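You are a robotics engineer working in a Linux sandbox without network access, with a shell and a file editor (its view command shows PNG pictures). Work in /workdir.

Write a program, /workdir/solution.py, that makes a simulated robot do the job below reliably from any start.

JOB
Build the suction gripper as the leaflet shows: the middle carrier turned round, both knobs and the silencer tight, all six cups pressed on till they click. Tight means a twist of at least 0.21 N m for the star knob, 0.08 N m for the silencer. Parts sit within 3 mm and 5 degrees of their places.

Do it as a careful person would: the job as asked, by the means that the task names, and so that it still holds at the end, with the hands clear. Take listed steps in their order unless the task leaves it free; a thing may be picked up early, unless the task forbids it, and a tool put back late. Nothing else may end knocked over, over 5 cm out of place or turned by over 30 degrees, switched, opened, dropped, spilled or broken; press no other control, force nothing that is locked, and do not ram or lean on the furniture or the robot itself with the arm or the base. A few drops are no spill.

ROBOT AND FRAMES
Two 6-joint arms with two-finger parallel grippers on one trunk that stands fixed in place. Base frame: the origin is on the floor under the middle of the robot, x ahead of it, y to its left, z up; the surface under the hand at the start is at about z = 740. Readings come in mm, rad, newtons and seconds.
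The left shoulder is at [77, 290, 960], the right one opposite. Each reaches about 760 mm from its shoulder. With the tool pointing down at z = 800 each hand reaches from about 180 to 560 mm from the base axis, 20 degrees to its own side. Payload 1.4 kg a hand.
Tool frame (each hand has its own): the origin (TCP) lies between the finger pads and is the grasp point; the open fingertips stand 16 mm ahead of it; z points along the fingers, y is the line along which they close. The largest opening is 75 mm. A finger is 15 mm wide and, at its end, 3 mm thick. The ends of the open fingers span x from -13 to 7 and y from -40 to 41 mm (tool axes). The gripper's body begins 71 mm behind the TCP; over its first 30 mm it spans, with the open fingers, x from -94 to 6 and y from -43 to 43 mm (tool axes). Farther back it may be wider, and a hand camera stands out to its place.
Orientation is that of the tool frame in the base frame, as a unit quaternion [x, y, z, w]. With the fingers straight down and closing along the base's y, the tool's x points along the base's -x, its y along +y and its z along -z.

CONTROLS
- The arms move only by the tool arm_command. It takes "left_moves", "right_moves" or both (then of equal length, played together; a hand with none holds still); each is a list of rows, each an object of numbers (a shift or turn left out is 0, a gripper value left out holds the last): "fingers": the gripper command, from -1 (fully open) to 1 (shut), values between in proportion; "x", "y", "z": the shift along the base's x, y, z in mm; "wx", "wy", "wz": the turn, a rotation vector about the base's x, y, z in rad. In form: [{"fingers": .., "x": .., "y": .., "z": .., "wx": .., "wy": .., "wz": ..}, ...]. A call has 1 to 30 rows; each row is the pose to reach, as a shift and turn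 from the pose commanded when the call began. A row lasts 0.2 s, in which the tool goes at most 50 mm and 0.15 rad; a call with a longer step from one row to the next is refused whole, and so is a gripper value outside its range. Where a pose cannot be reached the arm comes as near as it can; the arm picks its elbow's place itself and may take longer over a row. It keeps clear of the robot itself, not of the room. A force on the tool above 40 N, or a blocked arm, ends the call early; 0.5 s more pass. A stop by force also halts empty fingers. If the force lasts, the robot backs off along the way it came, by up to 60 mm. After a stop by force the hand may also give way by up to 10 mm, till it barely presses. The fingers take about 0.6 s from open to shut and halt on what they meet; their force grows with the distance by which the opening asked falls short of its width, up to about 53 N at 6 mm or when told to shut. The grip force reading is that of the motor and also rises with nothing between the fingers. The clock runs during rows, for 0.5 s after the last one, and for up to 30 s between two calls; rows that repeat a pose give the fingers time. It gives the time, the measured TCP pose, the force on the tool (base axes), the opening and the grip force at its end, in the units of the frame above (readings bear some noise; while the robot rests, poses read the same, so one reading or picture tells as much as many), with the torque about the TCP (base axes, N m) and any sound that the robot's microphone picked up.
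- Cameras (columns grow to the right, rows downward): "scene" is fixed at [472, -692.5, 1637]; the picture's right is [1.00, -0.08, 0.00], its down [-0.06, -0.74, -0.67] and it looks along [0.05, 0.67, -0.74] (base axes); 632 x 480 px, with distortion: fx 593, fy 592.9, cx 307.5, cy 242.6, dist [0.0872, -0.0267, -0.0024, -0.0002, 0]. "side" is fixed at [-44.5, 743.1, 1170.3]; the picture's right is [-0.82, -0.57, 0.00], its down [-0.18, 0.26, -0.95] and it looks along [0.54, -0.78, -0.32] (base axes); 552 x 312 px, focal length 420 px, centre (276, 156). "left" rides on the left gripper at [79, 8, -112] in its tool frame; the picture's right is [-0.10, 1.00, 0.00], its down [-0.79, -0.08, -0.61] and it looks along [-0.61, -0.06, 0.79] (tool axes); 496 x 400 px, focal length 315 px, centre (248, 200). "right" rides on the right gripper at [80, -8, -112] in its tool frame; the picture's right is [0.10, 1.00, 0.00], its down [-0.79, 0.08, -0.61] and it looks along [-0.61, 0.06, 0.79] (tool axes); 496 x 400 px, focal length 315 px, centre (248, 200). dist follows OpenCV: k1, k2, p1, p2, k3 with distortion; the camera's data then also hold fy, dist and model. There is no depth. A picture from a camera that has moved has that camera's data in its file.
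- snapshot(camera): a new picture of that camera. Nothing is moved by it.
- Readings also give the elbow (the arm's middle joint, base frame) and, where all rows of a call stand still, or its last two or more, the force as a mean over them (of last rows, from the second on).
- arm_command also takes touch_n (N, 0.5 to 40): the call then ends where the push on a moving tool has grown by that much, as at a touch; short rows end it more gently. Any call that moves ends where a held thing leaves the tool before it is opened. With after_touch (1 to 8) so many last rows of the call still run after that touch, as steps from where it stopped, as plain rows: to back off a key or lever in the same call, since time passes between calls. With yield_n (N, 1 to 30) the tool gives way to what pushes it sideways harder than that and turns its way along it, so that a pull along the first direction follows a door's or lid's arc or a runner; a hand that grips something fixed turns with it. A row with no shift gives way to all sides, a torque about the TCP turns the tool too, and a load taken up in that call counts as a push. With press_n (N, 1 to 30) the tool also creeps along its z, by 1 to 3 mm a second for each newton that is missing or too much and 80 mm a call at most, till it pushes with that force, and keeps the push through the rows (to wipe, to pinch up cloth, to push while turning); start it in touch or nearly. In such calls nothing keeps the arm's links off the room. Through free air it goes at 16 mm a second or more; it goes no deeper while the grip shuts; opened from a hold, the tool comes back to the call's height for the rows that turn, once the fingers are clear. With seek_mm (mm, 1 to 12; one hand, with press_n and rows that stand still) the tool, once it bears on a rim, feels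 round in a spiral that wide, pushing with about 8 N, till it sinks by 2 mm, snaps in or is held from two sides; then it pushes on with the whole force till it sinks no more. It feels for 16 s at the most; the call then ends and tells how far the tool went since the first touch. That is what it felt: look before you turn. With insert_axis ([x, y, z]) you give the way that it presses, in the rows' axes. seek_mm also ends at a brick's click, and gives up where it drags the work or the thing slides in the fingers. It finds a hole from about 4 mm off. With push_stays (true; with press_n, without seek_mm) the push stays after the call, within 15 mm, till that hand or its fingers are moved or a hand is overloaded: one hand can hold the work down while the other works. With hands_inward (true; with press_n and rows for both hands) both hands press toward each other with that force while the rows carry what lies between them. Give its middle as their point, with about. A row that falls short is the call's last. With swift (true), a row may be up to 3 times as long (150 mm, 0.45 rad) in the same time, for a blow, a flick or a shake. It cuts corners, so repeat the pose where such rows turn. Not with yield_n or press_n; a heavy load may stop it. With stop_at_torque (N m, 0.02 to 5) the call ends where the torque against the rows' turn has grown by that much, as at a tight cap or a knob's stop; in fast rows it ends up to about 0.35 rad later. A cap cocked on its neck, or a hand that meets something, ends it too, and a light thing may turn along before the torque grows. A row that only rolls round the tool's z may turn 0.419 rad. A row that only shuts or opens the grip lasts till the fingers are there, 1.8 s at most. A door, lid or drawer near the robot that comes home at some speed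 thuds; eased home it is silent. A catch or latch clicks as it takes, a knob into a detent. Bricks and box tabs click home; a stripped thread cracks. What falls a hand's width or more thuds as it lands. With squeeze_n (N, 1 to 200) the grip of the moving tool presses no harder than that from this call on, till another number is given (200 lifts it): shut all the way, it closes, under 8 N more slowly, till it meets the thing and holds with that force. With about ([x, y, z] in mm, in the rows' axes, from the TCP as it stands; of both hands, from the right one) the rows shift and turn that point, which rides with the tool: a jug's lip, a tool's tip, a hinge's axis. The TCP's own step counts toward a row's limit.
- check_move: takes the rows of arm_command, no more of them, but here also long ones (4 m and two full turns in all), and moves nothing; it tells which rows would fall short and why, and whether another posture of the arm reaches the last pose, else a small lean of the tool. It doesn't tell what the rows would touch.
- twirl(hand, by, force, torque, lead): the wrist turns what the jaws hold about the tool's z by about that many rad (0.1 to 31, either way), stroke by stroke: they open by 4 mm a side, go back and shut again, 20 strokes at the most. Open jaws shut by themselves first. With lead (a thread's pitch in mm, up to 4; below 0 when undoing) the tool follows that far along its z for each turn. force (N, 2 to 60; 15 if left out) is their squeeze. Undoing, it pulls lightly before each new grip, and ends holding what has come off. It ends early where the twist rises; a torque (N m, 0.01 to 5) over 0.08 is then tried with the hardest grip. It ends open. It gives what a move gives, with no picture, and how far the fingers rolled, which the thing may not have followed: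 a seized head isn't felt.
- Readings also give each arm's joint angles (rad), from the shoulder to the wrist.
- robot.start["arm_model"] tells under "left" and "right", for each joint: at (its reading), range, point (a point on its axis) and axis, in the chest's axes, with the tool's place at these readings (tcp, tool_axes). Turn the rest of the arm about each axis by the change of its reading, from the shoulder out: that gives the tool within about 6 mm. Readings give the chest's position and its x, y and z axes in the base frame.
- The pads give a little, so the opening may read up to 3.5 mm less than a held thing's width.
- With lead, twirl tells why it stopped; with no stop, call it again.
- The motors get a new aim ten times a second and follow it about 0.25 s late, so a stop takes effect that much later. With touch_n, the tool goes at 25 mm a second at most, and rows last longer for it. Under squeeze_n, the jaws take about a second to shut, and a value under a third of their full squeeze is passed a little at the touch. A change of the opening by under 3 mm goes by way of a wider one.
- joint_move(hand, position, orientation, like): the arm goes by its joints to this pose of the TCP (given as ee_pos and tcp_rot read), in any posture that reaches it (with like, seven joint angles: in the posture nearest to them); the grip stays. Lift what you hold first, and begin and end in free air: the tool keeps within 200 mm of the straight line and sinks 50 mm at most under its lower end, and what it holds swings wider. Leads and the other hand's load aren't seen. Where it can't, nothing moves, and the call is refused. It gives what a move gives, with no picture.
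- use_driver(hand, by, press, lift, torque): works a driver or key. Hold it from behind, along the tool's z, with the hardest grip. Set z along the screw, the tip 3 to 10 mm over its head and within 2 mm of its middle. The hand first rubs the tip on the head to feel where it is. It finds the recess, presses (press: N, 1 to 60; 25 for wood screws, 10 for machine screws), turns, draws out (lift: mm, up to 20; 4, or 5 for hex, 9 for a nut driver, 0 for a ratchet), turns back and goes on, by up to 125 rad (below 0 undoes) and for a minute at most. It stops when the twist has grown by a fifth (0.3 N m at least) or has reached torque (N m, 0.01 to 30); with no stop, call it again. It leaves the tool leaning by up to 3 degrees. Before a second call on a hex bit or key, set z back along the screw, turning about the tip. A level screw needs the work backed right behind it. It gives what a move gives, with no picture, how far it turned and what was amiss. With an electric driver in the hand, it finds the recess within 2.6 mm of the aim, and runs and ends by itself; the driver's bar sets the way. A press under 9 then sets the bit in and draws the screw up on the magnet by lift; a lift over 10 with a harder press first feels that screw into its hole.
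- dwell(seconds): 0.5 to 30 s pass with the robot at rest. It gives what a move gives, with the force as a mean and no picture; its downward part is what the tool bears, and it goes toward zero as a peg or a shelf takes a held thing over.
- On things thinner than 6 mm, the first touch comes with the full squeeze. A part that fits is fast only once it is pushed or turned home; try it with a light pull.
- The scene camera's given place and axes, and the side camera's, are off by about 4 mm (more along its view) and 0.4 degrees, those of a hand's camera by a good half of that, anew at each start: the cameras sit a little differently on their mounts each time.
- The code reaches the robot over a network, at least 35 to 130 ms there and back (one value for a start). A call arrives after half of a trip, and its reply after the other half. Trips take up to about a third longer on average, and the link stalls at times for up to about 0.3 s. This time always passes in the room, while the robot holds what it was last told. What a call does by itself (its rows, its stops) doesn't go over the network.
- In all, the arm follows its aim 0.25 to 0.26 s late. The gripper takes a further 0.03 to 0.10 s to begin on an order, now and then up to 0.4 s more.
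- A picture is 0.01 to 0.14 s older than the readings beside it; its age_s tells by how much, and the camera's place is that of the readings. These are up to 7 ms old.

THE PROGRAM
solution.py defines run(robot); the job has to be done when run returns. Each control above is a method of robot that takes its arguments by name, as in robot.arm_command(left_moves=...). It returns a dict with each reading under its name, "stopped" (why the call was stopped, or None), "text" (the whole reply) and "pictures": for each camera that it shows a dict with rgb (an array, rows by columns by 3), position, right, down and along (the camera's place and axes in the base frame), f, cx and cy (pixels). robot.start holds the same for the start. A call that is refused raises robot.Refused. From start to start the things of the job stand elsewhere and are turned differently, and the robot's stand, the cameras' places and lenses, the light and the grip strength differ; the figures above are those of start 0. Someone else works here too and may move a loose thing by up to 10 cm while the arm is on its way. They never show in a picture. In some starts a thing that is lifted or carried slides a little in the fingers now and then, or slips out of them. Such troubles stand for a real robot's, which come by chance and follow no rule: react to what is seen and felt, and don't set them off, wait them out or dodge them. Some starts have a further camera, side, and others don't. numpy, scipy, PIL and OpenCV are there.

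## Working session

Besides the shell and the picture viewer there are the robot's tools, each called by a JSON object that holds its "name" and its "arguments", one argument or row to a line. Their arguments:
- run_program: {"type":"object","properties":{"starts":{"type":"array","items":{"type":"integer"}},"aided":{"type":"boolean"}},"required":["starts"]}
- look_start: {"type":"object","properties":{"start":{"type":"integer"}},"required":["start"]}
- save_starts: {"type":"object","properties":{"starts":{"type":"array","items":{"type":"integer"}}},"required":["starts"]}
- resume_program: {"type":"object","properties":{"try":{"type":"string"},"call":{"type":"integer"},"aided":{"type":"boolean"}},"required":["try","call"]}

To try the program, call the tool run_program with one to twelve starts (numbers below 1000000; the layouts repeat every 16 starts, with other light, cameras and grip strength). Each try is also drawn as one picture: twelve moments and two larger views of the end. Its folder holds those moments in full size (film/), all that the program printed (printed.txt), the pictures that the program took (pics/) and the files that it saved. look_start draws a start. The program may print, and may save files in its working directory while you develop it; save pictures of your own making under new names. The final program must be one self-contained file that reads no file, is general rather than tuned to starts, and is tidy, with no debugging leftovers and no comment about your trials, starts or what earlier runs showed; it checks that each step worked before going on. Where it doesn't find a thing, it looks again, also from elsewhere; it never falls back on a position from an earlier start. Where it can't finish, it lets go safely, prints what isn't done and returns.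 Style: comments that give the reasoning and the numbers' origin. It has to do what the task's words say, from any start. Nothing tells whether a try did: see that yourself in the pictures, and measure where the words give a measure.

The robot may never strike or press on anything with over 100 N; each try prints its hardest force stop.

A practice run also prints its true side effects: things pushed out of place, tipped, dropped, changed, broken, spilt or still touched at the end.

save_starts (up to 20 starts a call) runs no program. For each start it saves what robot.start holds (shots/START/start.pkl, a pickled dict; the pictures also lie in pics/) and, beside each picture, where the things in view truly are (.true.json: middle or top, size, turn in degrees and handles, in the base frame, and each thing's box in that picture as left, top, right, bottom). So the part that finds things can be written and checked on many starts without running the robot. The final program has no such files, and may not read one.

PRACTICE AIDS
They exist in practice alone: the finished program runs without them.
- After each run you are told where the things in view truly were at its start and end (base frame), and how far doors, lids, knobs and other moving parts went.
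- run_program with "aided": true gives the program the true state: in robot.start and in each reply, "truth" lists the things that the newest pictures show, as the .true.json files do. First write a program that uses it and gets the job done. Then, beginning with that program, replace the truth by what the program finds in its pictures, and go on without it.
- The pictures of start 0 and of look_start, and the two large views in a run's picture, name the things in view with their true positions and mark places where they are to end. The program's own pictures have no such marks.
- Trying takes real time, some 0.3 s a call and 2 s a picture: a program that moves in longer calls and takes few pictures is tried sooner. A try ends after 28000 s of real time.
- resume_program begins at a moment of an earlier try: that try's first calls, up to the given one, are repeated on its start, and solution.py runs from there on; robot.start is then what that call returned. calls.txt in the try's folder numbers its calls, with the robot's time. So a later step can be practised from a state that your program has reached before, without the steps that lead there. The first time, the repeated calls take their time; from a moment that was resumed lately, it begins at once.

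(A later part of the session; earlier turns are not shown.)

```bash
cd /workdir; cmp solution.py runs/032_start327/solution.py && cmp solution.py runs/031_start312/solution.py && echo same; grep -H "Setback" runs/03[12]_*/printed.txt | cut -c6-110; grep -h "Twists" runs/03[12]_*/printed.txt | awk '{k=($5<$10?$5:$10); if(!a||k<a)a=k; if(!b||$14<b)b=$14; c[$NF]++} END{print "least knob",a,"least silencer",b; for(i in c)print "clicks",i,c[i]}'
```

```text
same
031_start313/printed.txt:Setback: the left arm was stopped: stopped in row 7 (left hand): the held thing 
031_start316/printed.txt:Setback: the clamp bar is not where it was.
031_start319/printed.txt:Setback: the cup carrier has slipped out of the fingers.
031_start323/printed.txt:Setback: the clamp bar is not where it was.
031_start323/printed.txt:Setback: no clamp bar is within reach.
032_start325/printed.txt:Setback: no clamp bar is within reach.
032_start327/printed.txt:Setback: the star knob is not where it was.
least knob 0.45 least silencer 0.32
clicks 6. 16
```

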